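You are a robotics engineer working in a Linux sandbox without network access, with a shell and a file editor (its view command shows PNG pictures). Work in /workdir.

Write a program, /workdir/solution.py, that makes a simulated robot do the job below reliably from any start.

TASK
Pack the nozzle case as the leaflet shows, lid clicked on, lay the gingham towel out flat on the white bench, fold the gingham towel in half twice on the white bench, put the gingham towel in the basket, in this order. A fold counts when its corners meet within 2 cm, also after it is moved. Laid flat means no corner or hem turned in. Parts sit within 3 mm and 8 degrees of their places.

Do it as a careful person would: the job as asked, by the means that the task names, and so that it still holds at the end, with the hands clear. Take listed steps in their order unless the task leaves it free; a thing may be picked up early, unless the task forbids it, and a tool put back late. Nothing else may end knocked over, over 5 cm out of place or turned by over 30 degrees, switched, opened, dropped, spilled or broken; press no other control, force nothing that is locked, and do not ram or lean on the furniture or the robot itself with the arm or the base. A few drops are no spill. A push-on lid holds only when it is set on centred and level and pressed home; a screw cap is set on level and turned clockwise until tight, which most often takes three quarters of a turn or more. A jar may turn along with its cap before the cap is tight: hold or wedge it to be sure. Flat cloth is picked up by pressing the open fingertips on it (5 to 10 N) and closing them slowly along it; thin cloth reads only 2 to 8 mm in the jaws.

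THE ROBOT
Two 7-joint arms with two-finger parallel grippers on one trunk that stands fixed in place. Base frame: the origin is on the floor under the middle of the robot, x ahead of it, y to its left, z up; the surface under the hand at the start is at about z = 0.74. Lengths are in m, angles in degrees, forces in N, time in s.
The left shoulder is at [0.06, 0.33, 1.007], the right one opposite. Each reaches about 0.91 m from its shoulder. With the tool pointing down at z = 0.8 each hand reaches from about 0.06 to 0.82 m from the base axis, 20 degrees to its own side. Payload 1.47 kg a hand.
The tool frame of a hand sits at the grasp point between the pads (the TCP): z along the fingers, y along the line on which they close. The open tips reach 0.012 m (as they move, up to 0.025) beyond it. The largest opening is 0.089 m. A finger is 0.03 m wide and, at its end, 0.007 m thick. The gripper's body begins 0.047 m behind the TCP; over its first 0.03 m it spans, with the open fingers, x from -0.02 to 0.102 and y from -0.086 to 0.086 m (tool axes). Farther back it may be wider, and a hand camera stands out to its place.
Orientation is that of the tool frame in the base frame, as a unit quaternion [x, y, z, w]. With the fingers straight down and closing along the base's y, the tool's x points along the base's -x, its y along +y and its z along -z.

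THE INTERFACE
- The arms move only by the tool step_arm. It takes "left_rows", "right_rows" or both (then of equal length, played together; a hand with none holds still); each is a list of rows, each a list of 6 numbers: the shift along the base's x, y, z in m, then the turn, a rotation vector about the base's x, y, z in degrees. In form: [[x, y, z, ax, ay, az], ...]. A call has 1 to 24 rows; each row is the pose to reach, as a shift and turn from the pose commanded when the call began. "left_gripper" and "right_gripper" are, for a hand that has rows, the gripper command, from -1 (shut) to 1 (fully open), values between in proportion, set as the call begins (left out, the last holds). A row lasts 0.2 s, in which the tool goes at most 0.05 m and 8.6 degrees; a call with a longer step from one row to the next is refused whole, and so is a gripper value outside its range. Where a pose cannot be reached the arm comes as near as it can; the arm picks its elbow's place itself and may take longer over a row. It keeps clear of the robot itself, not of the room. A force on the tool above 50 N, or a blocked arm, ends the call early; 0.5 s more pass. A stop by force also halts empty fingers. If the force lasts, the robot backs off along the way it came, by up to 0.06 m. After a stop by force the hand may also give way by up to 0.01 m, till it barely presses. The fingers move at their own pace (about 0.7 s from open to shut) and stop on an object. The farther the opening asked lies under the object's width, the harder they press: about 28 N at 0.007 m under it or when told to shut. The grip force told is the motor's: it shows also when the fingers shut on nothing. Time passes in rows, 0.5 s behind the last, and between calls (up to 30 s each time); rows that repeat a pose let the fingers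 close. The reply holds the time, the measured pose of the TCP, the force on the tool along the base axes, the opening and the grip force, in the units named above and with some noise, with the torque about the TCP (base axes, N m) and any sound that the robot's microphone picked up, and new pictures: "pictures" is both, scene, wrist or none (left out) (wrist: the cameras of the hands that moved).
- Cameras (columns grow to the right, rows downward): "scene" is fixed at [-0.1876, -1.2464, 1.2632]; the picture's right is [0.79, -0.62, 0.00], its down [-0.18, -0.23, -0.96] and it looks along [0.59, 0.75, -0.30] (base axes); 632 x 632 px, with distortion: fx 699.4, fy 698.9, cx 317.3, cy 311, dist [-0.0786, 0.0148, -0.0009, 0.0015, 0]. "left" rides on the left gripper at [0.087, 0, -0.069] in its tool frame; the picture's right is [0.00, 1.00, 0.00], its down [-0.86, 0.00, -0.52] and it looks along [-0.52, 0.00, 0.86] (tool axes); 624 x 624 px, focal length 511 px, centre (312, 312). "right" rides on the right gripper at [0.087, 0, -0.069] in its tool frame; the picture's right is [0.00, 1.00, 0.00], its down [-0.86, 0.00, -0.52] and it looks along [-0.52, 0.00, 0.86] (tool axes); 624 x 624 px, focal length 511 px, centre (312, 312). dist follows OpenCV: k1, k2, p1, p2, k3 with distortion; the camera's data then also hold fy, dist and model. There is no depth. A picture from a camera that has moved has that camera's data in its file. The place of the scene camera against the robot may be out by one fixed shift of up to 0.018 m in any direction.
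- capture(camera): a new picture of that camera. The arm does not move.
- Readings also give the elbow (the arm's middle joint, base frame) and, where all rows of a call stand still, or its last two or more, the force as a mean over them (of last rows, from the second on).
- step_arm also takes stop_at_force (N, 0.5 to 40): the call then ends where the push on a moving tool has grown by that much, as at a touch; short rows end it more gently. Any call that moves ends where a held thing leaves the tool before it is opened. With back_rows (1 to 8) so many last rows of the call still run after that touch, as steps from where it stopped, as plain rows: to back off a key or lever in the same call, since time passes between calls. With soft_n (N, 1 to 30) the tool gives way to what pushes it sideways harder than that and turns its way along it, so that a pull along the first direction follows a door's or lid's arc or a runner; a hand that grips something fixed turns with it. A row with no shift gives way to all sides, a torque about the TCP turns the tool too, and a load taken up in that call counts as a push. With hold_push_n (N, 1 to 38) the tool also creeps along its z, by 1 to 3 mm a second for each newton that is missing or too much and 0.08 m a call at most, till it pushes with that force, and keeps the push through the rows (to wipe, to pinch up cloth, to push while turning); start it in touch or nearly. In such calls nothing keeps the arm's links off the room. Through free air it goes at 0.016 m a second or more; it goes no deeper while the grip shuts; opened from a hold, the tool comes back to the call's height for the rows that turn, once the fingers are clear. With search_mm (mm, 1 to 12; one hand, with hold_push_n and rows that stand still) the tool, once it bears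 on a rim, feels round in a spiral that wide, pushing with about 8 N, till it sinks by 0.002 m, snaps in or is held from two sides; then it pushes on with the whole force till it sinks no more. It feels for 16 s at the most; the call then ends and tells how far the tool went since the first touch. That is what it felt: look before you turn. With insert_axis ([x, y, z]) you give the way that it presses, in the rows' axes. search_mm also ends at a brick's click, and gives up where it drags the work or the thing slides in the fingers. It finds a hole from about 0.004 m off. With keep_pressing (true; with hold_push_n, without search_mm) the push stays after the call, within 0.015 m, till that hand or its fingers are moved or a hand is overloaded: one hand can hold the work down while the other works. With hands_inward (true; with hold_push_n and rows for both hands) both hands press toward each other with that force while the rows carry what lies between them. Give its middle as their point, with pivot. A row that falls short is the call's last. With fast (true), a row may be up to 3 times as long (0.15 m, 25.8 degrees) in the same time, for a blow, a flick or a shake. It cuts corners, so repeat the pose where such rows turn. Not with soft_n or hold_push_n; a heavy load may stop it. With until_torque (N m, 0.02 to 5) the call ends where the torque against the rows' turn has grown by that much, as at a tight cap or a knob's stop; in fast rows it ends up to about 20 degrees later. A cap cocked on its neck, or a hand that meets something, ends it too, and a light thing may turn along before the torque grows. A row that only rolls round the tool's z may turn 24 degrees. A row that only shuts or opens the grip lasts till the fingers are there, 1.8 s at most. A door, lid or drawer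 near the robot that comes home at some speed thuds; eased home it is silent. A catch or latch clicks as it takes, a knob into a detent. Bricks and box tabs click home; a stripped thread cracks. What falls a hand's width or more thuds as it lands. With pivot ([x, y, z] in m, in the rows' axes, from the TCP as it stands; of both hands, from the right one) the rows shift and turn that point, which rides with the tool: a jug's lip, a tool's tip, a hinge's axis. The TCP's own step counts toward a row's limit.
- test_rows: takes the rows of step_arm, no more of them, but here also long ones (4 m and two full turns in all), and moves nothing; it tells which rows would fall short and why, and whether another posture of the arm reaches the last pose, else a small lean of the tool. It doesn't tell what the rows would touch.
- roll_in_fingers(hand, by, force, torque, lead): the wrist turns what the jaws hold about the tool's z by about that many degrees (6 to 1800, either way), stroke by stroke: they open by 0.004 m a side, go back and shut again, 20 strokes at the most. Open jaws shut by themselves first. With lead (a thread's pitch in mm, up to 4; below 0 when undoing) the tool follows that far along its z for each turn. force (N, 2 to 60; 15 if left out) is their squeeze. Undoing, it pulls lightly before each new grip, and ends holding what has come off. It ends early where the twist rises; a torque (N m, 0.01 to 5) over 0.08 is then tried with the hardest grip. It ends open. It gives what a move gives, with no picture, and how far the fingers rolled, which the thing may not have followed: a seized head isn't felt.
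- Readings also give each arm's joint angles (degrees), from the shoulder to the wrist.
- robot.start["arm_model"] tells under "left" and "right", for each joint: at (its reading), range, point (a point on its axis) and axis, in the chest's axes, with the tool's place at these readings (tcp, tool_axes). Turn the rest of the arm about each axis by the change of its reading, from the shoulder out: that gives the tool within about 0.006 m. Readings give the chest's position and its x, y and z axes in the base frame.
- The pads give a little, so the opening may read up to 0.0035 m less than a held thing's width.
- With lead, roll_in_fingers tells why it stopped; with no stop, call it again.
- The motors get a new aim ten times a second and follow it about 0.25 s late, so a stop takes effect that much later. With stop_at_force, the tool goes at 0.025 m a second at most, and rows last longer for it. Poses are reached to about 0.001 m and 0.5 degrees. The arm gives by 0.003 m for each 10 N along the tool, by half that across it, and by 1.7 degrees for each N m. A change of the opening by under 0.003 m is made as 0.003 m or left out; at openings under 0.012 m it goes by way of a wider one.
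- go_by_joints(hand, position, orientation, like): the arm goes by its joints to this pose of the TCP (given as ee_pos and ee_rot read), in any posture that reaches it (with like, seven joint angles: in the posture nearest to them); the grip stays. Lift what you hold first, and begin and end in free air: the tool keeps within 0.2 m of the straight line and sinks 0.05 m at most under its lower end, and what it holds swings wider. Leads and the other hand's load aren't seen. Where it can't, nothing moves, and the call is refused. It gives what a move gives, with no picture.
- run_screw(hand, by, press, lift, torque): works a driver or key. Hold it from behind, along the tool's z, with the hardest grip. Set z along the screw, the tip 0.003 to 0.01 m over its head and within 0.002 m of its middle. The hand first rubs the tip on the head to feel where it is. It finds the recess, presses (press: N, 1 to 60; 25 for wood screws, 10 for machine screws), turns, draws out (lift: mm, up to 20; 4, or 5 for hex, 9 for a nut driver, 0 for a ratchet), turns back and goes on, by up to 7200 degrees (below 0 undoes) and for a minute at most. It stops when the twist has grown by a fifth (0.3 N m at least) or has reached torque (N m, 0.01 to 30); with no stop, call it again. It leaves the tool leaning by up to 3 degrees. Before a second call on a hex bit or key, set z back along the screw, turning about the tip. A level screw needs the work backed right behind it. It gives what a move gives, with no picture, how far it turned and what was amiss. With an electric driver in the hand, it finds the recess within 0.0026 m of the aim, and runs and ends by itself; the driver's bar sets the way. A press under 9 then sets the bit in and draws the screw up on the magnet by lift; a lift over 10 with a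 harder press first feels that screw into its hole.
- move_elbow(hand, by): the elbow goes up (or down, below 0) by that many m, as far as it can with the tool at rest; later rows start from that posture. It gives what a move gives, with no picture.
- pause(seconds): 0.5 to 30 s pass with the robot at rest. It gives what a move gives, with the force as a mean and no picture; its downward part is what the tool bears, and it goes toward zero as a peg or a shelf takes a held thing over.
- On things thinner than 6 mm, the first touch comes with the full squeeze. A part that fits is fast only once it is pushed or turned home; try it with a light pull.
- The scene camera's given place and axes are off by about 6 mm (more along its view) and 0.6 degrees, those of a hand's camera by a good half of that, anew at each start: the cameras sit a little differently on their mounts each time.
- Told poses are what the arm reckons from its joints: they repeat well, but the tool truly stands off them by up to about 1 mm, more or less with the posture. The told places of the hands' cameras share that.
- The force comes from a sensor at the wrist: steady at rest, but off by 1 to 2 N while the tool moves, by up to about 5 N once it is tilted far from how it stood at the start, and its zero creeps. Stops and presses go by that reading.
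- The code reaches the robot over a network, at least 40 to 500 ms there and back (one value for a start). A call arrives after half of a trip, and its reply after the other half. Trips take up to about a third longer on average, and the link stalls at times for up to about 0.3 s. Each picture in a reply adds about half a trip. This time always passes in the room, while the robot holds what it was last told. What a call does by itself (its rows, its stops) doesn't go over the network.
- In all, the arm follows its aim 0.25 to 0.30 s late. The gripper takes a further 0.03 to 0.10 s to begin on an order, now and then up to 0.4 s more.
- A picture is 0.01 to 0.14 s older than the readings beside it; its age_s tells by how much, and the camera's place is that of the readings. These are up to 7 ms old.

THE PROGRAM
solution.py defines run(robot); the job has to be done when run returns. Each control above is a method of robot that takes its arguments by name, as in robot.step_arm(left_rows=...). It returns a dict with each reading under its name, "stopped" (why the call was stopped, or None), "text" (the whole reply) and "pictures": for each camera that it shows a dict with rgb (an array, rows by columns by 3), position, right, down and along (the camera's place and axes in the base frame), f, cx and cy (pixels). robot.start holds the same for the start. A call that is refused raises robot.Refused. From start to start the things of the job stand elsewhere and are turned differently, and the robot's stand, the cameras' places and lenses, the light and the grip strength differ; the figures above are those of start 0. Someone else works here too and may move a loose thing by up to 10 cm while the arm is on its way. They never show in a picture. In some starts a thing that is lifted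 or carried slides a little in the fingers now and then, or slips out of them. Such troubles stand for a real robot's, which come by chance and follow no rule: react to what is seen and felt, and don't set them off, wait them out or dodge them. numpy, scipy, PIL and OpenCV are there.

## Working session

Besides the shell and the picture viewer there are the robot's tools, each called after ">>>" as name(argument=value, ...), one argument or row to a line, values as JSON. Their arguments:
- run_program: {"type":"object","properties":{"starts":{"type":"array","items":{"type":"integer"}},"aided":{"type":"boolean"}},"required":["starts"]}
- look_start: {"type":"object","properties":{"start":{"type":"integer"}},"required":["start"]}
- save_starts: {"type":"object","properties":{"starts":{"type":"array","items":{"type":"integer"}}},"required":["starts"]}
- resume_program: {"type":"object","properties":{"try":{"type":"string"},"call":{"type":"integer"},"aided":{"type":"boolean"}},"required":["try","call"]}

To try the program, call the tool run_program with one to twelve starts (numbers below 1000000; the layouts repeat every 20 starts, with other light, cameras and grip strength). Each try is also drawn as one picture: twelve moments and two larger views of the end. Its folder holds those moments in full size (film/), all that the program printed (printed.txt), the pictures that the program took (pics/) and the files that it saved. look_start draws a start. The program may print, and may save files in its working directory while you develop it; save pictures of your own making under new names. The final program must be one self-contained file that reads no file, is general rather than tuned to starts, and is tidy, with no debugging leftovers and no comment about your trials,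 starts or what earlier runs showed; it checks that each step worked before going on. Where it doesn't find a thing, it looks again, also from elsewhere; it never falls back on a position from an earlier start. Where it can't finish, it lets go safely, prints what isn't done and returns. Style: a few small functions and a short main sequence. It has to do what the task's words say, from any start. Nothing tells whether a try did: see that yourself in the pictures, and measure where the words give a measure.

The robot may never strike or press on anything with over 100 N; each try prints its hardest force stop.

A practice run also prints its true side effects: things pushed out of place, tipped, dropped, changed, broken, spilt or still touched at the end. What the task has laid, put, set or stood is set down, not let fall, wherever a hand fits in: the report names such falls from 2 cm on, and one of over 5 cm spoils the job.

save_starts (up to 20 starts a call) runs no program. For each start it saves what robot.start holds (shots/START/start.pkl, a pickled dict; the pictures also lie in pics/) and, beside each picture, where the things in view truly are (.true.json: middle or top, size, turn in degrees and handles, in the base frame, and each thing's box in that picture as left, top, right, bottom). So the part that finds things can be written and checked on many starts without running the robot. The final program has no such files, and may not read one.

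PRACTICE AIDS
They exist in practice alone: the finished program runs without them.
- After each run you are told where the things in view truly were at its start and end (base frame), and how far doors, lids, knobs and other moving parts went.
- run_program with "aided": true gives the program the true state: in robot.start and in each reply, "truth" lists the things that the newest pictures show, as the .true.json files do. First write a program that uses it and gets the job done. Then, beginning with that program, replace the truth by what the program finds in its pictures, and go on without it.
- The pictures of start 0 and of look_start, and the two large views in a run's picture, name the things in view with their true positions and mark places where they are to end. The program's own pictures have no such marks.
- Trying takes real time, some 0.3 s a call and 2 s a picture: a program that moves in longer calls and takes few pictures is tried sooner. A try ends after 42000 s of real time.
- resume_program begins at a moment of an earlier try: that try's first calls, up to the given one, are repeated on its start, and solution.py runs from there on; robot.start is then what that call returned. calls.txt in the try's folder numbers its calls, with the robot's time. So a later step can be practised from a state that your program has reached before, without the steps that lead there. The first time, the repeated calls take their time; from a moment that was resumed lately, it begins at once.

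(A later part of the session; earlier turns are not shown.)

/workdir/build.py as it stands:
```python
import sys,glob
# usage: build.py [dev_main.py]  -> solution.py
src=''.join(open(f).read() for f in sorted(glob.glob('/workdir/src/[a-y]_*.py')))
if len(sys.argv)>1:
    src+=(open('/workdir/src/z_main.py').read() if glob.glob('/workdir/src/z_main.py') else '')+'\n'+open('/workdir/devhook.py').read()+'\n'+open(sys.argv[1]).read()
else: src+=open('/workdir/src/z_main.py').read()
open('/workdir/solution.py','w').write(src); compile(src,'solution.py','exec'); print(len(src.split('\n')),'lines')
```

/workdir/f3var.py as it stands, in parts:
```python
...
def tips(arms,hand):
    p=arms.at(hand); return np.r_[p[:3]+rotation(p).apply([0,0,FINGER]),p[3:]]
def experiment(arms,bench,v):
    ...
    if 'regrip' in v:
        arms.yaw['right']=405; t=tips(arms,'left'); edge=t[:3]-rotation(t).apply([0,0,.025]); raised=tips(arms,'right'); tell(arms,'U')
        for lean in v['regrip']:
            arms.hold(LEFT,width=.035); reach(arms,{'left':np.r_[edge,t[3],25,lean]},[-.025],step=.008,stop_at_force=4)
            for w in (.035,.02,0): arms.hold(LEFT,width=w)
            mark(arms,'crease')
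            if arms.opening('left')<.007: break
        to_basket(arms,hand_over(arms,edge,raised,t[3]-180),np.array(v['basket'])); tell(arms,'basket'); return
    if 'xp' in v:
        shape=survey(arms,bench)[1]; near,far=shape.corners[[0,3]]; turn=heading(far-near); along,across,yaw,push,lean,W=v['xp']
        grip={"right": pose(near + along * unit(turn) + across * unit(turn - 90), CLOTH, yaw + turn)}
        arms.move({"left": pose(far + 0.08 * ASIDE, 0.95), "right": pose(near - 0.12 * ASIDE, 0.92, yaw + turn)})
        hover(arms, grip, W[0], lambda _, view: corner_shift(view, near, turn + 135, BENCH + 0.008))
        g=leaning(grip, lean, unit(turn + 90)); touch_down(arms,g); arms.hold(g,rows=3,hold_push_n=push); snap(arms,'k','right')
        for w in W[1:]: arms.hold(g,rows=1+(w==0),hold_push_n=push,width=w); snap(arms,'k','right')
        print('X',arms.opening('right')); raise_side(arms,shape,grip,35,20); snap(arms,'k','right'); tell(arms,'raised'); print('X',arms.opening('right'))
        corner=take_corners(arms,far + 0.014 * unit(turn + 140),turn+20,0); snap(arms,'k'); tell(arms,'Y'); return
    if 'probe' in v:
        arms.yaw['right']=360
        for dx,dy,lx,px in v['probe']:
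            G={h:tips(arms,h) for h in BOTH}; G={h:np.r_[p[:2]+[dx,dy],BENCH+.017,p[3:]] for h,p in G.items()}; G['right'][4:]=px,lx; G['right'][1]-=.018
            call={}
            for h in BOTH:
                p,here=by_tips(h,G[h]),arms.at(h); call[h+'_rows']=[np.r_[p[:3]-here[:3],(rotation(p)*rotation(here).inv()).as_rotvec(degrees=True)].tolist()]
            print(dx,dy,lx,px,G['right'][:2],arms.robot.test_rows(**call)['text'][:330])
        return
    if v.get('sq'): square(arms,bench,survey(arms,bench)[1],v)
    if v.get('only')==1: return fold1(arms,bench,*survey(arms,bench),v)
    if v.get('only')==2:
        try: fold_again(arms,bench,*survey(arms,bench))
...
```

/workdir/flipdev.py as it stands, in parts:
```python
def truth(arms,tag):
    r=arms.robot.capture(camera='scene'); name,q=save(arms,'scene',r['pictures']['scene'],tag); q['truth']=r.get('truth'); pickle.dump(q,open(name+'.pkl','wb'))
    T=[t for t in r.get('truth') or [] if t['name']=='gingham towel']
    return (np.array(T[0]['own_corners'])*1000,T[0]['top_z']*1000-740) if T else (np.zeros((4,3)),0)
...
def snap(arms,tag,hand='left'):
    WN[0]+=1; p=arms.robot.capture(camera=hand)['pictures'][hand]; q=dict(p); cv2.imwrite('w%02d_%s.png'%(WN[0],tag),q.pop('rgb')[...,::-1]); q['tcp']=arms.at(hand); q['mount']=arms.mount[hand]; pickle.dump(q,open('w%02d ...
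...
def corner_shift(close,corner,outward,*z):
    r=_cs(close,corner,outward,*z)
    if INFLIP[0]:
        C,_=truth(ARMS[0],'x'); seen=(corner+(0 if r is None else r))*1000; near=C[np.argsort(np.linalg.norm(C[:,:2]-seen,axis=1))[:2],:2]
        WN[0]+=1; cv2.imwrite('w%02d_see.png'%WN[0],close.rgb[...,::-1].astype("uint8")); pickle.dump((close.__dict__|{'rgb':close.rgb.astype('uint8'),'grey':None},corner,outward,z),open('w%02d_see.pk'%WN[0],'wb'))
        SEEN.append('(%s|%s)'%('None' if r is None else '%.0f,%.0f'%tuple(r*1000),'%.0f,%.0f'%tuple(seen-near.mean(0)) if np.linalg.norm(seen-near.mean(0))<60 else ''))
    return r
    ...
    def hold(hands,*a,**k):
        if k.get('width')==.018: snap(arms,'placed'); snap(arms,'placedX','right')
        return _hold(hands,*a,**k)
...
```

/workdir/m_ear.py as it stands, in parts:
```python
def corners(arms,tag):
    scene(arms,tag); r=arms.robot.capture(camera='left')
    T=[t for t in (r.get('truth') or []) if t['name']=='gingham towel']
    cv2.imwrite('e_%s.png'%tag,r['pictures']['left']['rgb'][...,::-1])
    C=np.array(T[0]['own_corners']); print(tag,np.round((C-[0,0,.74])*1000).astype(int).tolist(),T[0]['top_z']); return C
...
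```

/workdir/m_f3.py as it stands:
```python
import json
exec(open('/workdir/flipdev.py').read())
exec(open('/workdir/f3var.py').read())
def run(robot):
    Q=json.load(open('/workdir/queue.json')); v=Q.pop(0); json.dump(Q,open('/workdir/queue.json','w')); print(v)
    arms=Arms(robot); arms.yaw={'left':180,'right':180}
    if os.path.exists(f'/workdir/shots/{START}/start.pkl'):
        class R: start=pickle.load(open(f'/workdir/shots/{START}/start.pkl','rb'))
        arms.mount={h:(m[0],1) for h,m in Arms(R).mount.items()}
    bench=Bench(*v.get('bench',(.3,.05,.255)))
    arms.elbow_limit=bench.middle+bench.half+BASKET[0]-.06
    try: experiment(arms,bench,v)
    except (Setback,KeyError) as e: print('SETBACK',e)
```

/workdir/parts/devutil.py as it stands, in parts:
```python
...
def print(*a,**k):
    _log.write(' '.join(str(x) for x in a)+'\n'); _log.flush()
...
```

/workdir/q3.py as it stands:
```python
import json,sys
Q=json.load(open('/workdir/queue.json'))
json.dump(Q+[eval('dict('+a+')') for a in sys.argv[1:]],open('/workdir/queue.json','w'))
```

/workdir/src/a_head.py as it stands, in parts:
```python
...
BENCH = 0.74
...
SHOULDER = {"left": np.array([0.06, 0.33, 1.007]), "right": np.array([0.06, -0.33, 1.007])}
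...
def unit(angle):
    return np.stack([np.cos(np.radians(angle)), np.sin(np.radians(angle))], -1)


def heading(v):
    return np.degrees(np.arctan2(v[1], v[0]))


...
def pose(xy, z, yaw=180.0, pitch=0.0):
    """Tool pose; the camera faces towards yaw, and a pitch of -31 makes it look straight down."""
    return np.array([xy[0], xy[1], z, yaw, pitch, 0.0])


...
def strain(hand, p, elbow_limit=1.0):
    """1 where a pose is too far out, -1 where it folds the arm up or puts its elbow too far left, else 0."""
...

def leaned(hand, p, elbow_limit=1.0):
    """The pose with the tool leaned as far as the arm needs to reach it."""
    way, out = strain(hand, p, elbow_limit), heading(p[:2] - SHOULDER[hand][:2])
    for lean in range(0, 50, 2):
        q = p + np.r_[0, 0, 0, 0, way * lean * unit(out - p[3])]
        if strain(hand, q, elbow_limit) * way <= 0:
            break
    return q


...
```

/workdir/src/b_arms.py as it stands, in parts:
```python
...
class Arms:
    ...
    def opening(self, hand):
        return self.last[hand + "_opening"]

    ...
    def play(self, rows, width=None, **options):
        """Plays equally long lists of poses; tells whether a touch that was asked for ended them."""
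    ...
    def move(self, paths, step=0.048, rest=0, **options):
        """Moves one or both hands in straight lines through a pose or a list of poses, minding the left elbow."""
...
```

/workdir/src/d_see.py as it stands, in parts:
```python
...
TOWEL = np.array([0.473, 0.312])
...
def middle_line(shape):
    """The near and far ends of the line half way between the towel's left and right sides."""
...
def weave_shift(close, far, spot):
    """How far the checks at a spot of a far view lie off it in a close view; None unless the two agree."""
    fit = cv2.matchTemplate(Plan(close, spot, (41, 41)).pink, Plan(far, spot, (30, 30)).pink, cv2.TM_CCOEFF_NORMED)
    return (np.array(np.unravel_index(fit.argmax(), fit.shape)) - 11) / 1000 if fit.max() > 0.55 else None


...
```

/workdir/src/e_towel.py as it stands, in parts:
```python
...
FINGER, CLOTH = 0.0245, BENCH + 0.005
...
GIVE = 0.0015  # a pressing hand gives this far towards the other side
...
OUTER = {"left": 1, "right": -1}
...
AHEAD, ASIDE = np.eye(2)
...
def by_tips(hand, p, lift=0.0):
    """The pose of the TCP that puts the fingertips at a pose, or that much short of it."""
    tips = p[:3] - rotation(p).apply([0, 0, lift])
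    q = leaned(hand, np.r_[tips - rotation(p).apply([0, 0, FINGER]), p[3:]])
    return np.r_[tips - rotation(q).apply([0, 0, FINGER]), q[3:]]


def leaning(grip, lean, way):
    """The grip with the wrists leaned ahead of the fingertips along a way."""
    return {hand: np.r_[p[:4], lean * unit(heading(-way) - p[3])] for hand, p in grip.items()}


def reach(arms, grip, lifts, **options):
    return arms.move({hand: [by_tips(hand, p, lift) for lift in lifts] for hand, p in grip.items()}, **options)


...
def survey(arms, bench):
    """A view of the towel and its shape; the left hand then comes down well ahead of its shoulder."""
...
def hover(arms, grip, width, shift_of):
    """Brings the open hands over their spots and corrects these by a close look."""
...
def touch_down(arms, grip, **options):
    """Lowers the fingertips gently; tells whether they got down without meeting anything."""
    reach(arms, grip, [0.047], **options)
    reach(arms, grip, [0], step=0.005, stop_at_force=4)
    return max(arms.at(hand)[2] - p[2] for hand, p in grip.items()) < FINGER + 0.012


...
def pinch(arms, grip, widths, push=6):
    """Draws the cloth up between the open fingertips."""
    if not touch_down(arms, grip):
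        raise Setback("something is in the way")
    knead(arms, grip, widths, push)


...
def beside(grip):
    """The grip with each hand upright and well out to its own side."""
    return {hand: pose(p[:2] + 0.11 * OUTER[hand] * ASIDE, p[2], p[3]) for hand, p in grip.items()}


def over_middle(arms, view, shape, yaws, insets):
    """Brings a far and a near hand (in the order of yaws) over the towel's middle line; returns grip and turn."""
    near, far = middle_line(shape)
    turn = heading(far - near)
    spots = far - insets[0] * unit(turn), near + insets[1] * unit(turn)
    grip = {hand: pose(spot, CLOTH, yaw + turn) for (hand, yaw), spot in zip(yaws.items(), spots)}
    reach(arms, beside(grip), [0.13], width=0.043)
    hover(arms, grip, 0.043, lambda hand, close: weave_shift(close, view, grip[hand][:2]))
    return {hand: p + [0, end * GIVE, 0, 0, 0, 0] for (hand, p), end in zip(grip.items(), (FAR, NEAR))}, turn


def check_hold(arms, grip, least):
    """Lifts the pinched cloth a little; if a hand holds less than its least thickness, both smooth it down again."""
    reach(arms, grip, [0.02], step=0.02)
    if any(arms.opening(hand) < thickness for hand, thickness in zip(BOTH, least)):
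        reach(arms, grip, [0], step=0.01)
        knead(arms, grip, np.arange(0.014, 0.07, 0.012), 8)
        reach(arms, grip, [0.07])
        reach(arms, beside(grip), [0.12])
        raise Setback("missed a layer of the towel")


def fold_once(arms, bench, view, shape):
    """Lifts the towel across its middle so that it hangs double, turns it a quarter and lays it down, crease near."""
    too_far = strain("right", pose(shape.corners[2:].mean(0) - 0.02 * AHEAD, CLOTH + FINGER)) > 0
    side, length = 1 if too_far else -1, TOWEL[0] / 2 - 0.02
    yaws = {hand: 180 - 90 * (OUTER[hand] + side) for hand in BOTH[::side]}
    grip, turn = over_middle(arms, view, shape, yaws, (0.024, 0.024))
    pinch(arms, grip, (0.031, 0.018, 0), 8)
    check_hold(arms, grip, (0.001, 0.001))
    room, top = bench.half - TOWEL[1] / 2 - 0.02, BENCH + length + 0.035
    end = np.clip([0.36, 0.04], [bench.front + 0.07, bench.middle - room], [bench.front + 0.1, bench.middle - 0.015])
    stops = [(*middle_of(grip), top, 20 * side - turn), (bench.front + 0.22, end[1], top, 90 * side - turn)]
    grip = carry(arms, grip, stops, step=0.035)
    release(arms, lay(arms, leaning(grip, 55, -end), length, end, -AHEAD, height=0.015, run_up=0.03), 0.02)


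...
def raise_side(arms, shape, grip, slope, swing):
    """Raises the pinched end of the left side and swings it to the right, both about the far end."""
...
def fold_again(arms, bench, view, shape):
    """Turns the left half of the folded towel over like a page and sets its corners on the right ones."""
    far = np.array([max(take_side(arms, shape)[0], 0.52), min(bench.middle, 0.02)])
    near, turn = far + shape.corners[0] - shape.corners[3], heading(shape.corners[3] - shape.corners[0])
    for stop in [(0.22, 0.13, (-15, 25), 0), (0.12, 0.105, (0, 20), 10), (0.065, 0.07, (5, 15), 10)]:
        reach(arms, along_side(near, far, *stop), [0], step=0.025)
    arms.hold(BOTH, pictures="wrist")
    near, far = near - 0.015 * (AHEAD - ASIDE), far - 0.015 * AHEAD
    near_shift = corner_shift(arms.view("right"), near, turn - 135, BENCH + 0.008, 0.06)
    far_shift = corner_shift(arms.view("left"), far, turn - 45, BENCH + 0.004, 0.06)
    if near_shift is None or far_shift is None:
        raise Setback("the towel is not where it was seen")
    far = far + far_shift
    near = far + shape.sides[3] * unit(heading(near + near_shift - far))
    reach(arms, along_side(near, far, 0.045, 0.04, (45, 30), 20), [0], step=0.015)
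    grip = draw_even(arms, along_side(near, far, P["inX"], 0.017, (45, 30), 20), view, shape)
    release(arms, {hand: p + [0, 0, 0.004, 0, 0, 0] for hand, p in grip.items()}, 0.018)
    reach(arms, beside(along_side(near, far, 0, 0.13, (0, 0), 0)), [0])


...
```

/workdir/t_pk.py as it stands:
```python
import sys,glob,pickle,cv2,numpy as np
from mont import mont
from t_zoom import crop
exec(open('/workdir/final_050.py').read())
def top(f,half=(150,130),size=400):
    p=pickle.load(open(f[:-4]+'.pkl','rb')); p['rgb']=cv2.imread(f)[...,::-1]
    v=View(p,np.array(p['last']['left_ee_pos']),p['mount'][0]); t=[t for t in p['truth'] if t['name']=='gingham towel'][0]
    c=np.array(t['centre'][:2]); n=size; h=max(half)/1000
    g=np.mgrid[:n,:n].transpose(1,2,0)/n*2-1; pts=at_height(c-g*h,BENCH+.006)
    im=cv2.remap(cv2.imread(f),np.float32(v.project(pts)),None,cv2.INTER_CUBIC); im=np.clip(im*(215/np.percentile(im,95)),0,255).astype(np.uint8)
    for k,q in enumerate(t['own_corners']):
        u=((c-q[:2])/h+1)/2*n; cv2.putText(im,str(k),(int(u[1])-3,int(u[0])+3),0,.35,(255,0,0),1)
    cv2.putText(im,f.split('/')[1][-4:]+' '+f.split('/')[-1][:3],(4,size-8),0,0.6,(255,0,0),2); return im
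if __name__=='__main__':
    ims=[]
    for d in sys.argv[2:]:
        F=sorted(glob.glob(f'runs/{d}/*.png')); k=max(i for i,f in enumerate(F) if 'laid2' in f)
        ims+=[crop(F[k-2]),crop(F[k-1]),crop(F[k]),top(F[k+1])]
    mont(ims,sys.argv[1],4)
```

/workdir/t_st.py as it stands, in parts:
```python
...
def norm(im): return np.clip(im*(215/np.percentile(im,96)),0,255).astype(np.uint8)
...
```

View /workdir/v/a.png

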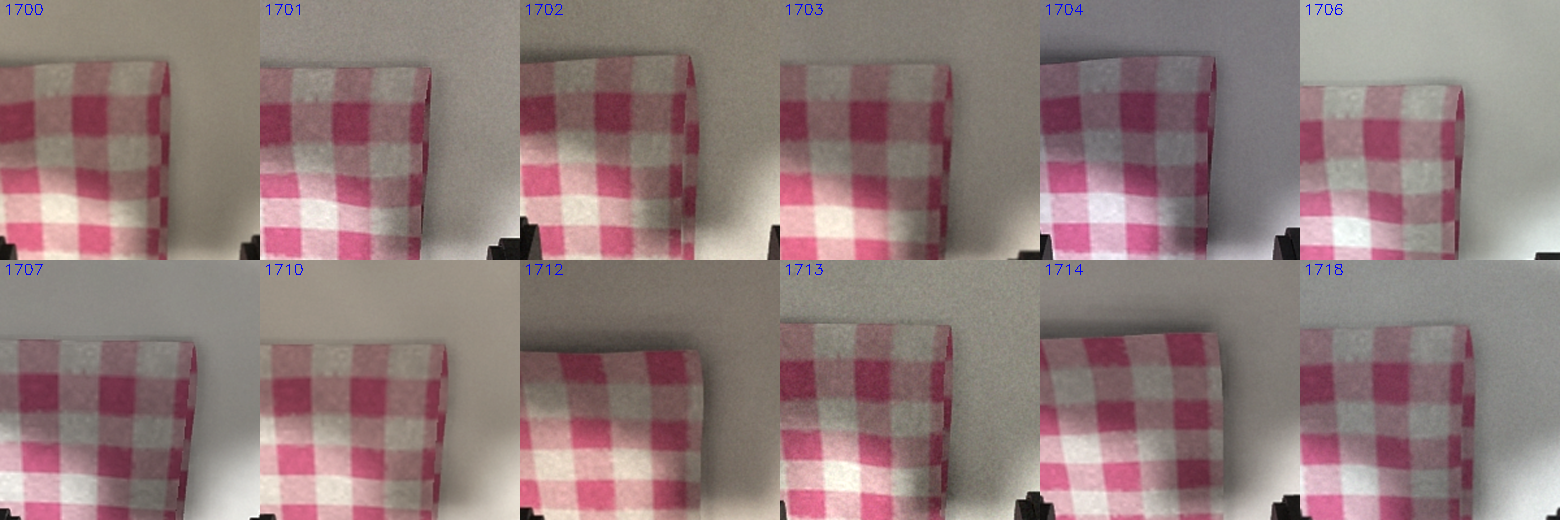

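```bash
cd /workdir && cp -r src src_bak_103 && python3 - <<'E'
import re
p='src/a_head.py'; s=open(p).read()
s=s.replace('''def leaned(hand, p, elbow_limit=1.0):
    """The pose with the tool leaned as far as the arm needs to reach it."""
    way, out = strain(hand, p, elbow_limit), heading(p[:2] - SHOULDER[hand][:2])
''','''def leaned(hand, p, elbow_limit=1.0, out=None):
    """The pose with the tool leaned as far as the arm needs to reach it, from the shoulder or along a heading."""
    way, out = strain(hand, p, elbow_limit), heading(p[:2] - SHOULDER[hand][:2]) if out is None else out
''')
open(p,'w').write(s)
p='src/e_towel.py'; s=open(p).read()
a=s.index('def over_middle'); b=s.index('def check_hold')
s=s[:a]+'''def over_middle(arms, view, shape):
    """Brings the left hand over the near end of the towel's middle line and the right one over its far end."""
    near, far = middle_line(shape)
    turn = heading(far - near)
    grip = {"left": pose(near + 0.024 * unit(turn), CLOTH, 180 + turn),
            "right": pose(far - 0.024 * unit(turn), CLOTH, 360 + turn)}
    grip["right"][4:] = leaned("right", grip["right"] + [0, 0, FINGER, 0, 0, 0], out=turn)[4:]
    reach(arms, beside(grip), [0.13], width=0.043)
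    hover(arms, grip, 0.043, lambda hand, close: weave_shift(close, view, grip[hand][:2]))
    return {hand: p + [0, OUTER[hand] * GIVE, 0, 0, 0, 0] for hand, p in grip.items()}, turn


'''+s[b:]
a=s.index('    too_far = strain'); b=s.index('    pinch(arms, grip, (0.031')
s=s[:a]+'''    (grip, turn), length = over_middle(arms, view, shape), TOWEL[0] / 2 - 0.02
'''+s[b:]
s=s.replace("top, 20 * side - turn), (bench.front + 0.22, end[1], top, 90 * side - turn)]","top, -20 - turn), (bench.front + 0.22, end[1], top, -90 - turn)]")
s=s.replace("[0], 0.52), min","[0], 0.545), min").replace("xr=5","xr=0")
open(p,'w').write(s)
E
python3 build.py m_f3.py; echo '[]' > queue.json; python3 q3.py "bench=(0.397,0.095,0.275)" "bench=(0.343,0.010,0.255)" "bench=(0.197,-0.014,0.262),only=2"; python3 - <<'E'
exec(open('/workdir/src/a_head.py').read())
for f,m in [(.356,.009),(.406,.095),(.256,.174),(.406,.17)]:
    print(f,m,leaned('right',pose((f+.345-.024,m-.01),.7695,360),out=0))
E
```

```text
1296 lines
0.356 0.009 [ 6.770e-01 -1.000e-03  7.695e-01  3.600e+02  0.000e+00  0.000e+00]
0.406 0.095 [7.27000000e-01 8.50000000e-02 7.69500000e-01 3.60000000e+02
 2.20000000e+01 5.38844592e-15]
0.256 0.174 [5.770e-01 1.640e-01 7.695e-01 3.600e+02 0.000e+00 0.000e+00]
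0.406 0.17 [7.27000000e-01 1.60000000e-01 7.69500000e-01 3.60000000e+02
 4.40000000e+01 1.07768918e-14]
```

>>> resume_program(
  try="097_start1714",
  call=114,
  aided=true,
)

```text
start 1714: the program ran to its end; ended at 457 s after 111 calls; force stops 0; side effects: none; picture: runs/104_start1714/film.png
truly, at the start (base frame, m): nozzle case middle [0.651, -0.28, 0.76], turned -90.0 degrees; large piping nozzle middle [0.566, -0.216, 0.764], turned -90.0 degrees; large piping nozzle middle [0.501, -0.259, 0.764], turned -90.0 degrees; large piping nozzle middle [0.566, -0.302, 0.764], turned -90.0 degrees; large piping nozzle middle [0.501, -0.345, 0.764], turned -90.0 degrees; small piping nozzle middle [0.501, -0.216, 0.759], turned -90.0 degrees; small piping nozzle middle [0.566, -0.259, 0.759], turned -90.0 degrees; small piping nozzle middle [0.501, -0.302, 0.759], turned -90.0 degrees; small piping nozzle middle [0.566, -0.345, 0.759], turned -90.0 degrees; nozzle case lid middle [0.736, -0.28, 0.769], turned -90.0 degrees; gingham towel middle [0.604, 0.073, 0.762], its own corners [[0.591, 0.097, 0.741], [0.673, -0.05, 0.745], [0.524, -0.032, 0.741], [0.567, 0.243, 0.761]], 21% lying open; white bench top [0.746, 0.095, 0.74], turned -90.0 degrees; basket top [0.591, 0.497, 0.745], turned -88.0 degrees; draining tray middle [0.611, -0.28, 0.744], turned -90.0 degrees
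truly, at the end (base frame, m): nozzle case middle [0.651, -0.28, 0.76], turned -90.0 degrees; large piping nozzle middle [0.566, -0.216, 0.764], turned -90.0 degrees; large piping nozzle middle [0.501, -0.259, 0.764], turned -90.0 degrees; large piping nozzle middle [0.566, -0.302, 0.764], turned -90.0 degrees; large piping nozzle middle [0.501, -0.345, 0.764], turned -90.0 degrees; small piping nozzle middle [0.501, -0.216, 0.759], turned -90.0 degrees; small piping nozzle middle [0.566, -0.259, 0.759], turned -90.0 degrees; small piping nozzle middle [0.501, -0.302, 0.759], turned -90.0 degrees; small piping nozzle middle [0.566, -0.345, 0.759], turned -90.0 degrees; nozzle case lid middle [0.736, -0.28, 0.769], turned -90.0 degrees; gingham towel middle [0.583, 0.503, 0.749], its own corners [[0.691, 0.419, 0.755], [0.698, 0.441, 0.754], [0.688, 0.419, 0.75], [0.695, 0.422, 0.754]], 26% lying open; white bench top [0.746, 0.095, 0.74], turned -90.0 degrees; basket top [0.591, 0.497, 0.745], turned -88.0 degrees; draining tray middle [0.611, -0.28, 0.744], turned -90.0 degrees; basket middle [0.591, 0.497, 0.762], turned -88.0 degrees
{'bench': [0.397, 0.095, 0.275]}
once 319/319 y 159 156 -160 -155 x 4 2 -6 0 z 5 1 6 8 t24 o 88.7 88.7
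shut -5,0,13 -4,-2,6 o 3.7 4.4
seen (-6,0|) (3,-4|2,-2) (9,14|) (-3,0|2,3)
pull s0.26 -0.22@61/27 -0.09@55/27
laid 21/22 y -4 12 -6 -2 x -2 4 -4 2 z 11 12 6 11 t28 o 18.0 17.7
crease 19/20 y -4 10 -4 -2 x -4 8 -6 2 z 10 12 5 10 t106 o 3.1 2.0
end o 3.1
basket 24/24 y -6 16 -6 -3 x -2 5 -5 2 z 15 14 10 14 t26 o 88.7 27.9
```

```bash
cd /workdir && python3 t_st.py 104 see,shut,placed,placedX once 3; ls runs/104_start1714 | grep png | tr '\n' ' '
```

```text
001_left_overview.png 002_left_overview.png 003_scene_once.png 004_scene_x.png 005_scene_x.png 006_scene_shut.png 007_scene_x.png 008_scene_x.png 009_scene_pull.png 010_scene_pull.png 011_scene_laid.png 012_left_overview.png 013_left_look_around.png 014_left_overview.png 015_scene_tip.png 016_scene_crease.png 017_scene_handed.png 018_left_look_around.png 019_scene_basket.png film.png w01_see.png w02_see.png w03_shut.png w04_see.png w05_see.png w06_pull.png w07_pull.png w08_placed.png w09_placedX.png w10_tip.png w11_crease.png w12_handed.png w13_end.png 
```

View /workdir/v/a.png

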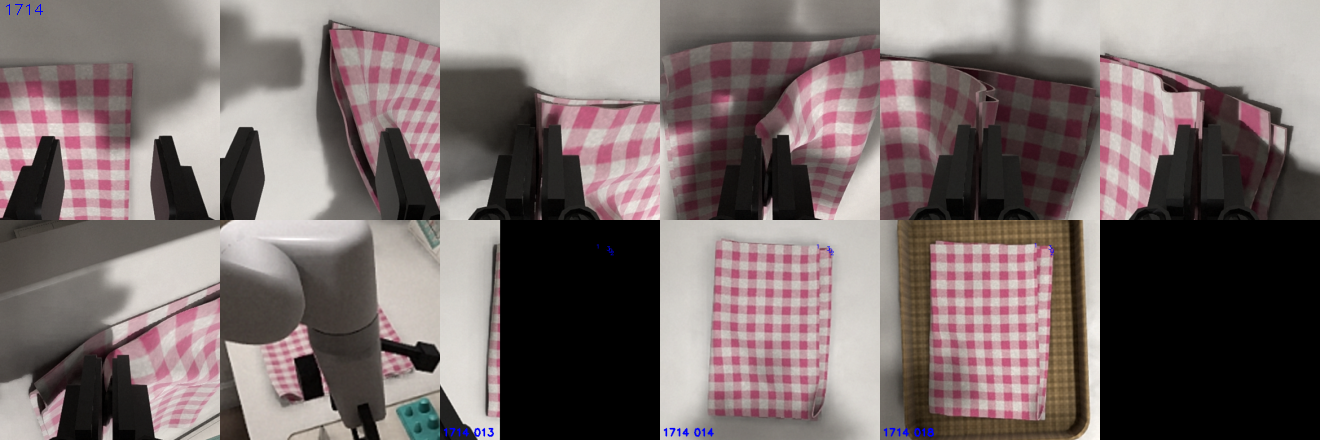

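>>> resume_program(
  try="097_start1712",
  call=125,
  aided=true,
)

```text
start 1712: the program ran to its end; ended at 506 s after 163 calls; force stops 0; side effects: none; picture: runs/105_start1712/film.png
truly, at the start (base frame, m): nozzle case middle [0.605, -0.347, 0.76], turned -91.0 degrees; large piping nozzle middle [0.521, -0.281, 0.764], turned -91.0 degrees; large piping nozzle middle [0.455, -0.323, 0.764], turned -91.0 degrees; large piping nozzle middle [0.52, -0.367, 0.764], turned -91.0 degrees; large piping nozzle middle [0.454, -0.409, 0.764], turned -91.0 degrees; small piping nozzle middle [0.456, -0.28, 0.759], turned -91.0 degrees; small piping nozzle middle [0.52, -0.324, 0.759], turned -91.0 degrees; small piping nozzle middle [0.455, -0.366, 0.759], turned -91.0 degrees; small piping nozzle middle [0.519, -0.41, 0.759], turned -91.0 degrees; nozzle case lid middle [0.69, -0.348, 0.769], turned -91.0 degrees; gingham towel middle [0.554, -0.027, 0.762], its own corners [[0.541, -0.002, 0.741], [0.623, -0.15, 0.745], [0.474, -0.132, 0.741], [0.517, 0.143, 0.761]], 21% lying open; white bench top [0.696, -0.005, 0.74], turned -90.0 degrees; draining tray middle [0.565, -0.346, 0.744], turned -91.0 degrees; basket middle [0.534, 0.402, 0.762], turned -83.0 degrees
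truly, at the end (base frame, m): nozzle case middle [0.605, -0.347, 0.76], turned -91.0 degrees; large piping nozzle middle [0.521, -0.281, 0.764], turned -91.0 degrees; large piping nozzle middle [0.455, -0.323, 0.764], turned -91.0 degrees; large piping nozzle middle [0.52, -0.367, 0.764], turned -91.0 degrees; large piping nozzle middle [0.454, -0.409, 0.764], turned -91.0 degrees; small piping nozzle middle [0.456, -0.28, 0.759], turned -91.0 degrees; small piping nozzle middle [0.52, -0.324, 0.759], turned -91.0 degrees; small piping nozzle middle [0.455, -0.366, 0.759], turned -91.0 degrees; small piping nozzle middle [0.519, -0.41, 0.759], turned -91.0 degrees; nozzle case lid middle [0.69, -0.348, 0.769], turned -91.0 degrees; gingham towel middle [0.522, 0.401, 0.749], its own corners [[0.632, 0.329, 0.756], [0.639, 0.351, 0.757], [0.639, 0.328, 0.747], [0.64, 0.331, 0.757]], 26% lying open; white bench top [0.696, -0.005, 0.74], turned -90.0 degrees; basket top [0.534, 0.402, 0.745], turned -83.0 degrees; draining tray middle [0.565, -0.346, 0.744], turned -91.0 degrees; basket middle [0.534, 0.402, 0.762], turned -83.0 degrees; nozzle leaflet middle [0.863, -0.004, 0.873], turned -85.0 degrees
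{'bench': [0.343, 0.01, 0.255]}
once 318/318 y 156 160 -157 -158 x 2 0 -2 1 z 2 1 1 8 t10 o 88.9 88.9
seen (-1,3|)
pull 
once 316/316 y 158 157 -158 -158 x 3 8 -6 -4 z 2 1 2 7 t11 o 88.9 88.9
shut -10,0,14 -3,0,8 o 3.2 3.2
seen (0,1|) (11,-1|1,1) (-11,9|) (-6,0|-0,3)
pull s0.25 0.10@50/2
laid 14/21 y 3 7 -7 -4 x -5 3 0 2 z 10 19 3 10 t21 o 18.4 18.0
crease 14/21 y 5 6 -6 -4 x -4 5 -2 1 z 9 18 2 10 t109 o 3.2 2.2
end o 3.6
basket 23/25 y -6 16 -7 -4 x -6 2 2 2 z 16 17 7 17 t26 o 88.9 28.1
```

```bash
cd /workdir && python3 -c "
import cv2,glob,numpy as np
from t_st import norm
ims=[]
for d in ['097_start1702','097_start1704','097_start1712','105_start1712','104_start1714']:
    F=sorted(glob.glob('runs/'+d+'/w*_see.png'))
    im=norm(cv2.imread(F[0])[210:330,280:400]); im=cv2.resize(im,(312,312),interpolation=cv2.INTER_CUBIC); cv2.putText(im,d,(3,14),0,.5,(255,0,0),1); ims.append(im)
cv2.imwrite('v/a.png',np.hstack(ims))"; for s in 1702 1704 1712 1714 1718; do grep "TRUE towel" runs/097_start$s/log.txt | sed -n '1p;8p' | cut -c1-200; done
```

```text
     TRUE towel [[0.491, 0.047, 0.741], [0.573, -0.1, 0.745], [0.424, -0.082, 0.741], [0.467, 0.193, 0.761]] top 0.811 open 0.21
     TRUE towel [[0.338, 0.215, 0.741], [0.338, -0.223, 0.741], [0.647, -0.219, 0.745], [0.652, 0.22, 0.743]] top 0.761 open 0.92
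     TRUE towel [[0.441, -0.052, 0.741], [0.523, -0.2, 0.745], [0.374, -0.182, 0.741], [0.417, 0.093, 0.761]] top 0.811 open 0.21
     TRUE towel [[0.285, 0.182, 0.741], [0.284, -0.294, 0.746], [0.601, -0.291, 0.742], [0.598, 0.183, 0.747]] top 0.748 open 0.98
     TRUE towel [[0.541, -0.002, 0.741], [0.623, -0.15, 0.745], [0.474, -0.132, 0.741], [0.517, 0.143, 0.761]] top 0.811 open 0.21
     TRUE towel [[0.675, -0.16, 0.76], [0.703, -0.156, 0.771], [0.713, 0.151, 0.774], [0.685, 0.152, 0.763]] top 0.995 open 0.09
     TRUE towel [[0.591, 0.097, 0.741], [0.673, -0.05, 0.745], [0.524, -0.032, 0.741], [0.567, 0.243, 0.761]] top 0.811 open 0.21
     TRUE towel [[0.438, 0.333, 0.742], [0.437, -0.143, 0.744], [0.752, -0.14, 0.741], [0.749, 0.334, 0.746]] top 0.749 open 1.0
     TRUE towel [[0.391, 0.148, 0.741], [0.473, 0.0, 0.745], [0.324, 0.018, 0.741], [0.367, 0.293, 0.761]] top 0.811 open 0.21
     TRUE towel [[0.239, 0.344, 0.741], [0.24, -0.093, 0.741], [0.555, -0.085, 0.741], [0.553, 0.353, 0.747]] top 0.762 open 0.92
```

View /workdir/v/a.png

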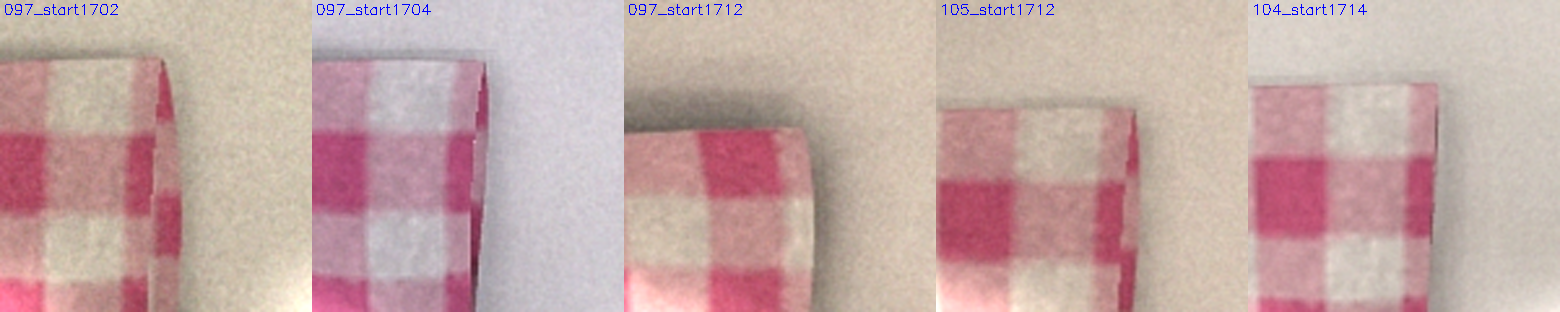

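```bash
cd /workdir && grep -h "^P = " runs/097_start1712/solution.py runs/090_start1614/solution.py runs/087_start1512/solution.py; grep -h -A8 "^def take_side" runs/097_start1712/solution.py | head -12; for r in 087 090 097; do for d in runs/${r}_*; do echo -n "${d: -4}:"; grep "TELL shut" $d/log.txt | awk '{printf " %s", $NF}'; echo -n "  "; done; echo; done; cat m_cl.py | head -60; head -3 runs/105_start1712/calls.txt
```

```text
P = dict(sq=0.009, th=35, e=0.032, deep=0.0, cs=30, cw=0, cp=25, cl=30, inX=0.012, inY=0.028, cd=0.025, thr=-0.17, xp=10)
P = dict(th=35, e=0.032, deep=0.002, ci=0.011, cs=30, cw=0, cp=25, cl=30, inY=0.012, cd=0.025)
P = dict(th=35, e=0.032, deep=-0.003, ci=0.011, cs=30, cw=0, cp=25, cl=30, inY=0.003, cd=0.025)
def take_side(arms, shape):
    """Takes the left side of the once folded towel at both ends; returns where its far corner is."""
    far, turn = shape.corners[3], heading(shape.corners[3] - shape.corners[0])
    grip, corner = pinch_near_end(arms, shape, 0.008, 0.013, 360, P["xp"]), far + 0.014 * unit(turn + 140)
    if arms.opening("right") > 0.003:
        raise_side(arms, shape, grip, P["th"], 20)
        with suppress(Setback):
            for depth in (P["deep"], P["deep"] + 0.004):
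                corner = take_corners(arms, corner, turn + 20, depth)
1502: 6.8  1504: 4.8  1506: 4.0  1507:  1510: 6.6  1511: 6.5  1512: 6.1  1513: 4.7  1514: 2.0  1516: 3.8  1517: 6.7  1518: 6.4  
1600: 5.2  1601: 4.7  1602: 6.5  1603: 6.4  1604: 4.8  1606: 10.8  1607: 6.0  1610: 6.0  1613: 6.9  1614: 4.5  1615: 4.9  1619: 6.4  
1700: 4.8  1701: 5.2  1702: 7.3  1703: 6.7  1704: 6.4  1706: 6.9  1707: 7.1  1710: 6.8  1712: 3.6  1713: 6.7  1714: 3.7  1718: 6.8  
exec(open('/workdir/m_log.py').read())
V={}
class Timeout(BaseException): pass
_play2=Arms.play
def play2(self,*a,**k):
    if self.last['time_s']>LIMIT: raise Timeout()
    return _play2(self,*a,**k)
Arms.play=play2
_run=run
LIMIT=560
def pack_nozzles(arms): return None
def close_lid(arms,case): arms.move({'right':pose((0.45,-0.33),0.9,150)})
def run(robot):
    try: _run(robot)
    except Timeout: log('TIMEOUT'); print('timeout')
1 5.3 s step_arm
2 7.1 s step_arm
3 8.9 s step_arm
```

```bash
cd /workdir && python3 - <<'E'
s=open('f3var.py').read()
a=s.index("    if 'xp' in v:"); b=s.index("    if 'probe' in v:")
s=s[:a]+'''    if 'xp' in v:
        shape=survey(arms,bench)[1]; near,far=shape.corners[[0,3]]; turn=heading(far-near); along,across,yaw,push,pin,W,RL=v['xp']
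        grip={"right": pose(near + along * unit(turn) + across * unit(turn - 90), CLOTH, yaw + turn)}
        arms.move({"left": pose(far + 0.08 * ASIDE, 0.95), "right": pose(near - 0.12 * ASIDE, 0.92, yaw + turn)})
        hover(arms, grip, W[0], lambda _, view: corner_shift(view, near, turn + 135, BENCH + 0.008))
        out=unit(turn+yaw+90)
        g=leaning(grip, RL[0], out); touch_down(arms,g); arms.hold(g,rows=3,hold_push_n=push); snap(arms,'k','right')
        for i,w in enumerate(W[1:]):
            t=tips(arms,'right'); t[:2]-=pin*(W[i]-w)/2*out; t=leaning({'right':t},RL[min(i+1,len(RL)-1)],out)['right']
            arms.play({'right':[by_tips('right',t)]*(1+(w==0))},hold_push_n=push,width=w)
            if len(W)<6 or i%2==len(W)%2: snap(arms,'k','right')
        o=arms.opening('right'); raise_side(arms,shape,grip,35,20); snap(arms,'k','right'); C,_=truth(arms,'raised'); C=C[np.argsort(-C[:,1])[:2]]; C=C[np.argsort(-C[:,2])]
        print('X %.1f -> %.1f'%(o*1000,arms.opening('right')*1000),'top-bottom',(C[0]-C[1]).round(),'bottom',(C[1,:2]-far*1000).round()); return
'''+s[b:]
open('f3var.py','w').write(s)
E
python3 build.py m_f3.py; echo '[]' > queue.json; B="bench=(0.343,0.010,0.255)"; python3 q3.py "$B,xp=(.008,.013,360,8,1,(.04,.034,.028,.022,.016,.008,0),(4.5,5,6,7,8))" "$B,xp=(0,.013,360,10,0,(.04,.028,.016,0),(0,))" "$B,xp=(.008,.008,405,10,0,(.04,.028,.016,0),(0,))" "$B,xp=(.008,.013,360,18,0,(.04,.028,.016,0),(0,))"
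```

```text
1296 lines
```

>>> resume_program(
  try="097_start1712",
  call=153,
  aided=true,
)

```text
start 1712: the program ran to its end; ended at 335 s after 30 calls; force stops 0; side effects: nz towel is still touched; picture: runs/106_start1712/film.png
truly, at the start (base frame, m): nozzle case middle [0.605, -0.347, 0.76], turned -91.0 degrees; large piping nozzle middle [0.521, -0.281, 0.764], turned -91.0 degrees; large piping nozzle middle [0.455, -0.323, 0.764], turned -91.0 degrees; large piping nozzle middle [0.52, -0.367, 0.764], turned -91.0 degrees; large piping nozzle middle [0.454, -0.409, 0.764], turned -91.0 degrees; small piping nozzle middle [0.456, -0.28, 0.759], turned -91.0 degrees; small piping nozzle middle [0.52, -0.324, 0.759], turned -91.0 degrees; small piping nozzle middle [0.455, -0.366, 0.759], turned -91.0 degrees; small piping nozzle middle [0.519, -0.41, 0.759], turned -91.0 degrees; nozzle case lid middle [0.69, -0.348, 0.769], turned -91.0 degrees; gingham towel middle [0.554, -0.027, 0.762], its own corners [[0.541, -0.002, 0.741], [0.623, -0.15, 0.745], [0.474, -0.132, 0.741], [0.517, 0.143, 0.761]], 21% lying open; white bench top [0.696, -0.005, 0.74], turned -90.0 degrees; draining tray middle [0.565, -0.346, 0.744], turned -91.0 degrees; basket middle [0.534, 0.402, 0.762], turned -83.0 degrees
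truly, at the end (base frame, m): nozzle case middle [0.605, -0.347, 0.76], turned -91.0 degrees; large piping nozzle middle [0.521, -0.281, 0.764], turned -91.0 degrees; large piping nozzle middle [0.455, -0.323, 0.764], turned -91.0 degrees; large piping nozzle middle [0.52, -0.367, 0.764], turned -91.0 degrees; large piping nozzle middle [0.454, -0.409, 0.764], turned -91.0 degrees; small piping nozzle middle [0.456, -0.28, 0.759], turned -91.0 degrees; small piping nozzle middle [0.52, -0.324, 0.759], turned -91.0 degrees; small piping nozzle middle [0.455, -0.366, 0.759], turned -91.0 degrees; small piping nozzle middle [0.519, -0.41, 0.759], turned -91.0 degrees; nozzle case lid middle [0.69, -0.348, 0.769], turned -91.0 degrees; gingham towel middle [0.526, -0.009, 0.756], its own corners [[0.633, -0.163, 0.745], [0.635, -0.162, 0.748], [0.636, 0.152, 0.753], [0.631, 0.153, 0.741]], 44% lying open; white bench top [0.696, -0.005, 0.74], turned -90.0 degrees; basket middle [0.534, 0.402, 0.762], turned -83.0 degrees; nozzle leaflet middle [0.863, -0.004, 0.873], turned -85.0 degrees; purple t-shirt middle [0.871, 0.435, 0.776], its own corners (two of the hem, then the upper outer ends) [[0.876, 0.356, 0.745], [0.869, 0.428, 0.745], [0.972, 0.481, 0.745], [0.794, 0.382, 0.745]], the middle of its top edge [0.898, 0.519, 0.749], 20% lying open; washing tub middle [0.882, 0.432, 0.782], turned -1.0 degrees
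{'bench': [0.343, 0.01, 0.255], 'xp': [0.008, 0.013, 360, 8, 1, [0.04, 0.034, 0.028, 0.022, 0.016, 0.008, 0], [4.5, 5, 6, 7, 8]]}
X 5.8 -> 2.2 top-bottom [ 5. -1. 12.] bottom [-3.  4.]
```

>>> resume_program(
  try="097_start1712",
  call=153,
  aided=true,
)

```text
start 1712: the program ran to its end; ended at 332 s after 27 calls; force stops 0; side effects: nz towel is still touched; picture: runs/107_start1712/film.png
truly, at the start (base frame, m): nozzle case middle [0.605, -0.347, 0.76], turned -91.0 degrees; large piping nozzle middle [0.521, -0.281, 0.764], turned -91.0 degrees; large piping nozzle middle [0.455, -0.323, 0.764], turned -91.0 degrees; large piping nozzle middle [0.52, -0.367, 0.764], turned -91.0 degrees; large piping nozzle middle [0.454, -0.409, 0.764], turned -91.0 degrees; small piping nozzle middle [0.456, -0.28, 0.759], turned -91.0 degrees; small piping nozzle middle [0.52, -0.324, 0.759], turned -91.0 degrees; small piping nozzle middle [0.455, -0.366, 0.759], turned -91.0 degrees; small piping nozzle middle [0.519, -0.41, 0.759], turned -91.0 degrees; nozzle case lid middle [0.69, -0.348, 0.769], turned -91.0 degrees; gingham towel middle [0.554, -0.027, 0.762], its own corners [[0.541, -0.002, 0.741], [0.623, -0.15, 0.745], [0.474, -0.132, 0.741], [0.517, 0.143, 0.761]], 21% lying open; white bench top [0.696, -0.005, 0.74], turned -90.0 degrees; draining tray middle [0.565, -0.346, 0.744], turned -91.0 degrees; basket middle [0.534, 0.402, 0.762], turned -83.0 degrees
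truly, at the end (base frame, m): nozzle case middle [0.605, -0.347, 0.76], turned -91.0 degrees; large piping nozzle middle [0.521, -0.281, 0.764], turned -91.0 degrees; large piping nozzle middle [0.455, -0.323, 0.764], turned -91.0 degrees; large piping nozzle middle [0.52, -0.367, 0.764], turned -91.0 degrees; large piping nozzle middle [0.454, -0.409, 0.764], turned -91.0 degrees; small piping nozzle middle [0.456, -0.28, 0.759], turned -91.0 degrees; small piping nozzle middle [0.52, -0.324, 0.759], turned -91.0 degrees; small piping nozzle middle [0.455, -0.366, 0.759], turned -91.0 degrees; small piping nozzle middle [0.519, -0.41, 0.759], turned -91.0 degrees; nozzle case lid middle [0.69, -0.348, 0.769], turned -91.0 degrees; gingham towel middle [0.516, 0.005, 0.762], its own corners [[0.618, -0.151, 0.744], [0.62, -0.146, 0.748], [0.609, 0.166, 0.759], [0.625, 0.164, 0.741]], 41% lying open; white bench top [0.696, -0.005, 0.74], turned -90.0 degrees; basket middle [0.534, 0.402, 0.762], turned -83.0 degrees; nozzle leaflet middle [0.863, -0.004, 0.873], turned -85.0 degrees; purple t-shirt middle [0.871, 0.435, 0.776], its own corners (two of the hem, then the upper outer ends) [[0.876, 0.356, 0.745], [0.869, 0.428, 0.745], [0.972, 0.481, 0.745], [0.794, 0.382, 0.745]], the middle of its top edge [0.898, 0.519, 0.749], 20% lying open; washing tub middle [0.882, 0.432, 0.782], turned -1.0 degrees
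{'bench': [0.343, 0.01, 0.255], 'xp': [0, 0.013, 360, 10, 0, [0.04, 0.028, 0.016, 0], [0]]}
X 2.5 -> 2.5 top-bottom [-17.   3.  18.] bottom [-10.  15.]
```

>>> resume_program(
  try="097_start1712",
  call=153,
  aided=true,
)

```text
start 1712: the program ran to its end; ended at 333 s after 28 calls; force stops 0; side effects: nz towel is still touched; picture: runs/108_start1712/film.png
truly, at the start (base frame, m): nozzle case middle [0.605, -0.347, 0.76], turned -91.0 degrees; large piping nozzle middle [0.521, -0.281, 0.764], turned -91.0 degrees; large piping nozzle middle [0.455, -0.323, 0.764], turned -91.0 degrees; large piping nozzle middle [0.52, -0.367, 0.764], turned -91.0 degrees; large piping nozzle middle [0.454, -0.409, 0.764], turned -91.0 degrees; small piping nozzle middle [0.456, -0.28, 0.759], turned -91.0 degrees; small piping nozzle middle [0.52, -0.324, 0.759], turned -91.0 degrees; small piping nozzle middle [0.455, -0.366, 0.759], turned -91.0 degrees; small piping nozzle middle [0.519, -0.41, 0.759], turned -91.0 degrees; nozzle case lid middle [0.69, -0.348, 0.769], turned -91.0 degrees; gingham towel middle [0.554, -0.027, 0.762], its own corners [[0.541, -0.002, 0.741], [0.623, -0.15, 0.745], [0.474, -0.132, 0.741], [0.517, 0.143, 0.761]], 21% lying open; white bench top [0.696, -0.005, 0.74], turned -90.0 degrees; draining tray middle [0.565, -0.346, 0.744], turned -91.0 degrees; basket middle [0.534, 0.402, 0.762], turned -83.0 degrees
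truly, at the end (base frame, m): nozzle case middle [0.605, -0.347, 0.76], turned -91.0 degrees; large piping nozzle middle [0.521, -0.281, 0.764], turned -91.0 degrees; large piping nozzle middle [0.455, -0.323, 0.764], turned -91.0 degrees; large piping nozzle middle [0.52, -0.367, 0.764], turned -91.0 degrees; large piping nozzle middle [0.454, -0.409, 0.764], turned -91.0 degrees; small piping nozzle middle [0.456, -0.28, 0.759], turned -91.0 degrees; small piping nozzle middle [0.52, -0.324, 0.759], turned -91.0 degrees; small piping nozzle middle [0.455, -0.366, 0.759], turned -91.0 degrees; small piping nozzle middle [0.519, -0.41, 0.759], turned -91.0 degrees; nozzle case lid middle [0.69, -0.348, 0.769], turned -91.0 degrees; gingham towel middle [0.514, 0.004, 0.756], its own corners [[0.623, -0.149, 0.745], [0.625, -0.148, 0.748], [0.626, 0.164, 0.758], [0.616, 0.168, 0.741]], 43% lying open; white bench top [0.696, -0.005, 0.74], turned -90.0 degrees; basket middle [0.534, 0.402, 0.762], turned -83.0 degrees; nozzle leaflet middle [0.863, -0.004, 0.873], turned -85.0 degrees; purple t-shirt middle [0.871, 0.435, 0.776], its own corners (two of the hem, then the upper outer ends) [[0.876, 0.356, 0.745], [0.869, 0.428, 0.745], [0.972, 0.481, 0.745], [0.794, 0.382, 0.745]], the middle of its top edge [0.898, 0.519, 0.749], 20% lying open; washing tub middle [0.882, 0.432, 0.782], turned -1.0 degrees
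{'bench': [0.343, 0.01, 0.255], 'xp': [0.008, 0.008, 405, 10, 0, [0.04, 0.028, 0.016, 0], [0]]}
X 3.6 -> 2.5 top-bottom [10. -3. 17.] bottom [-19.  19.]
```

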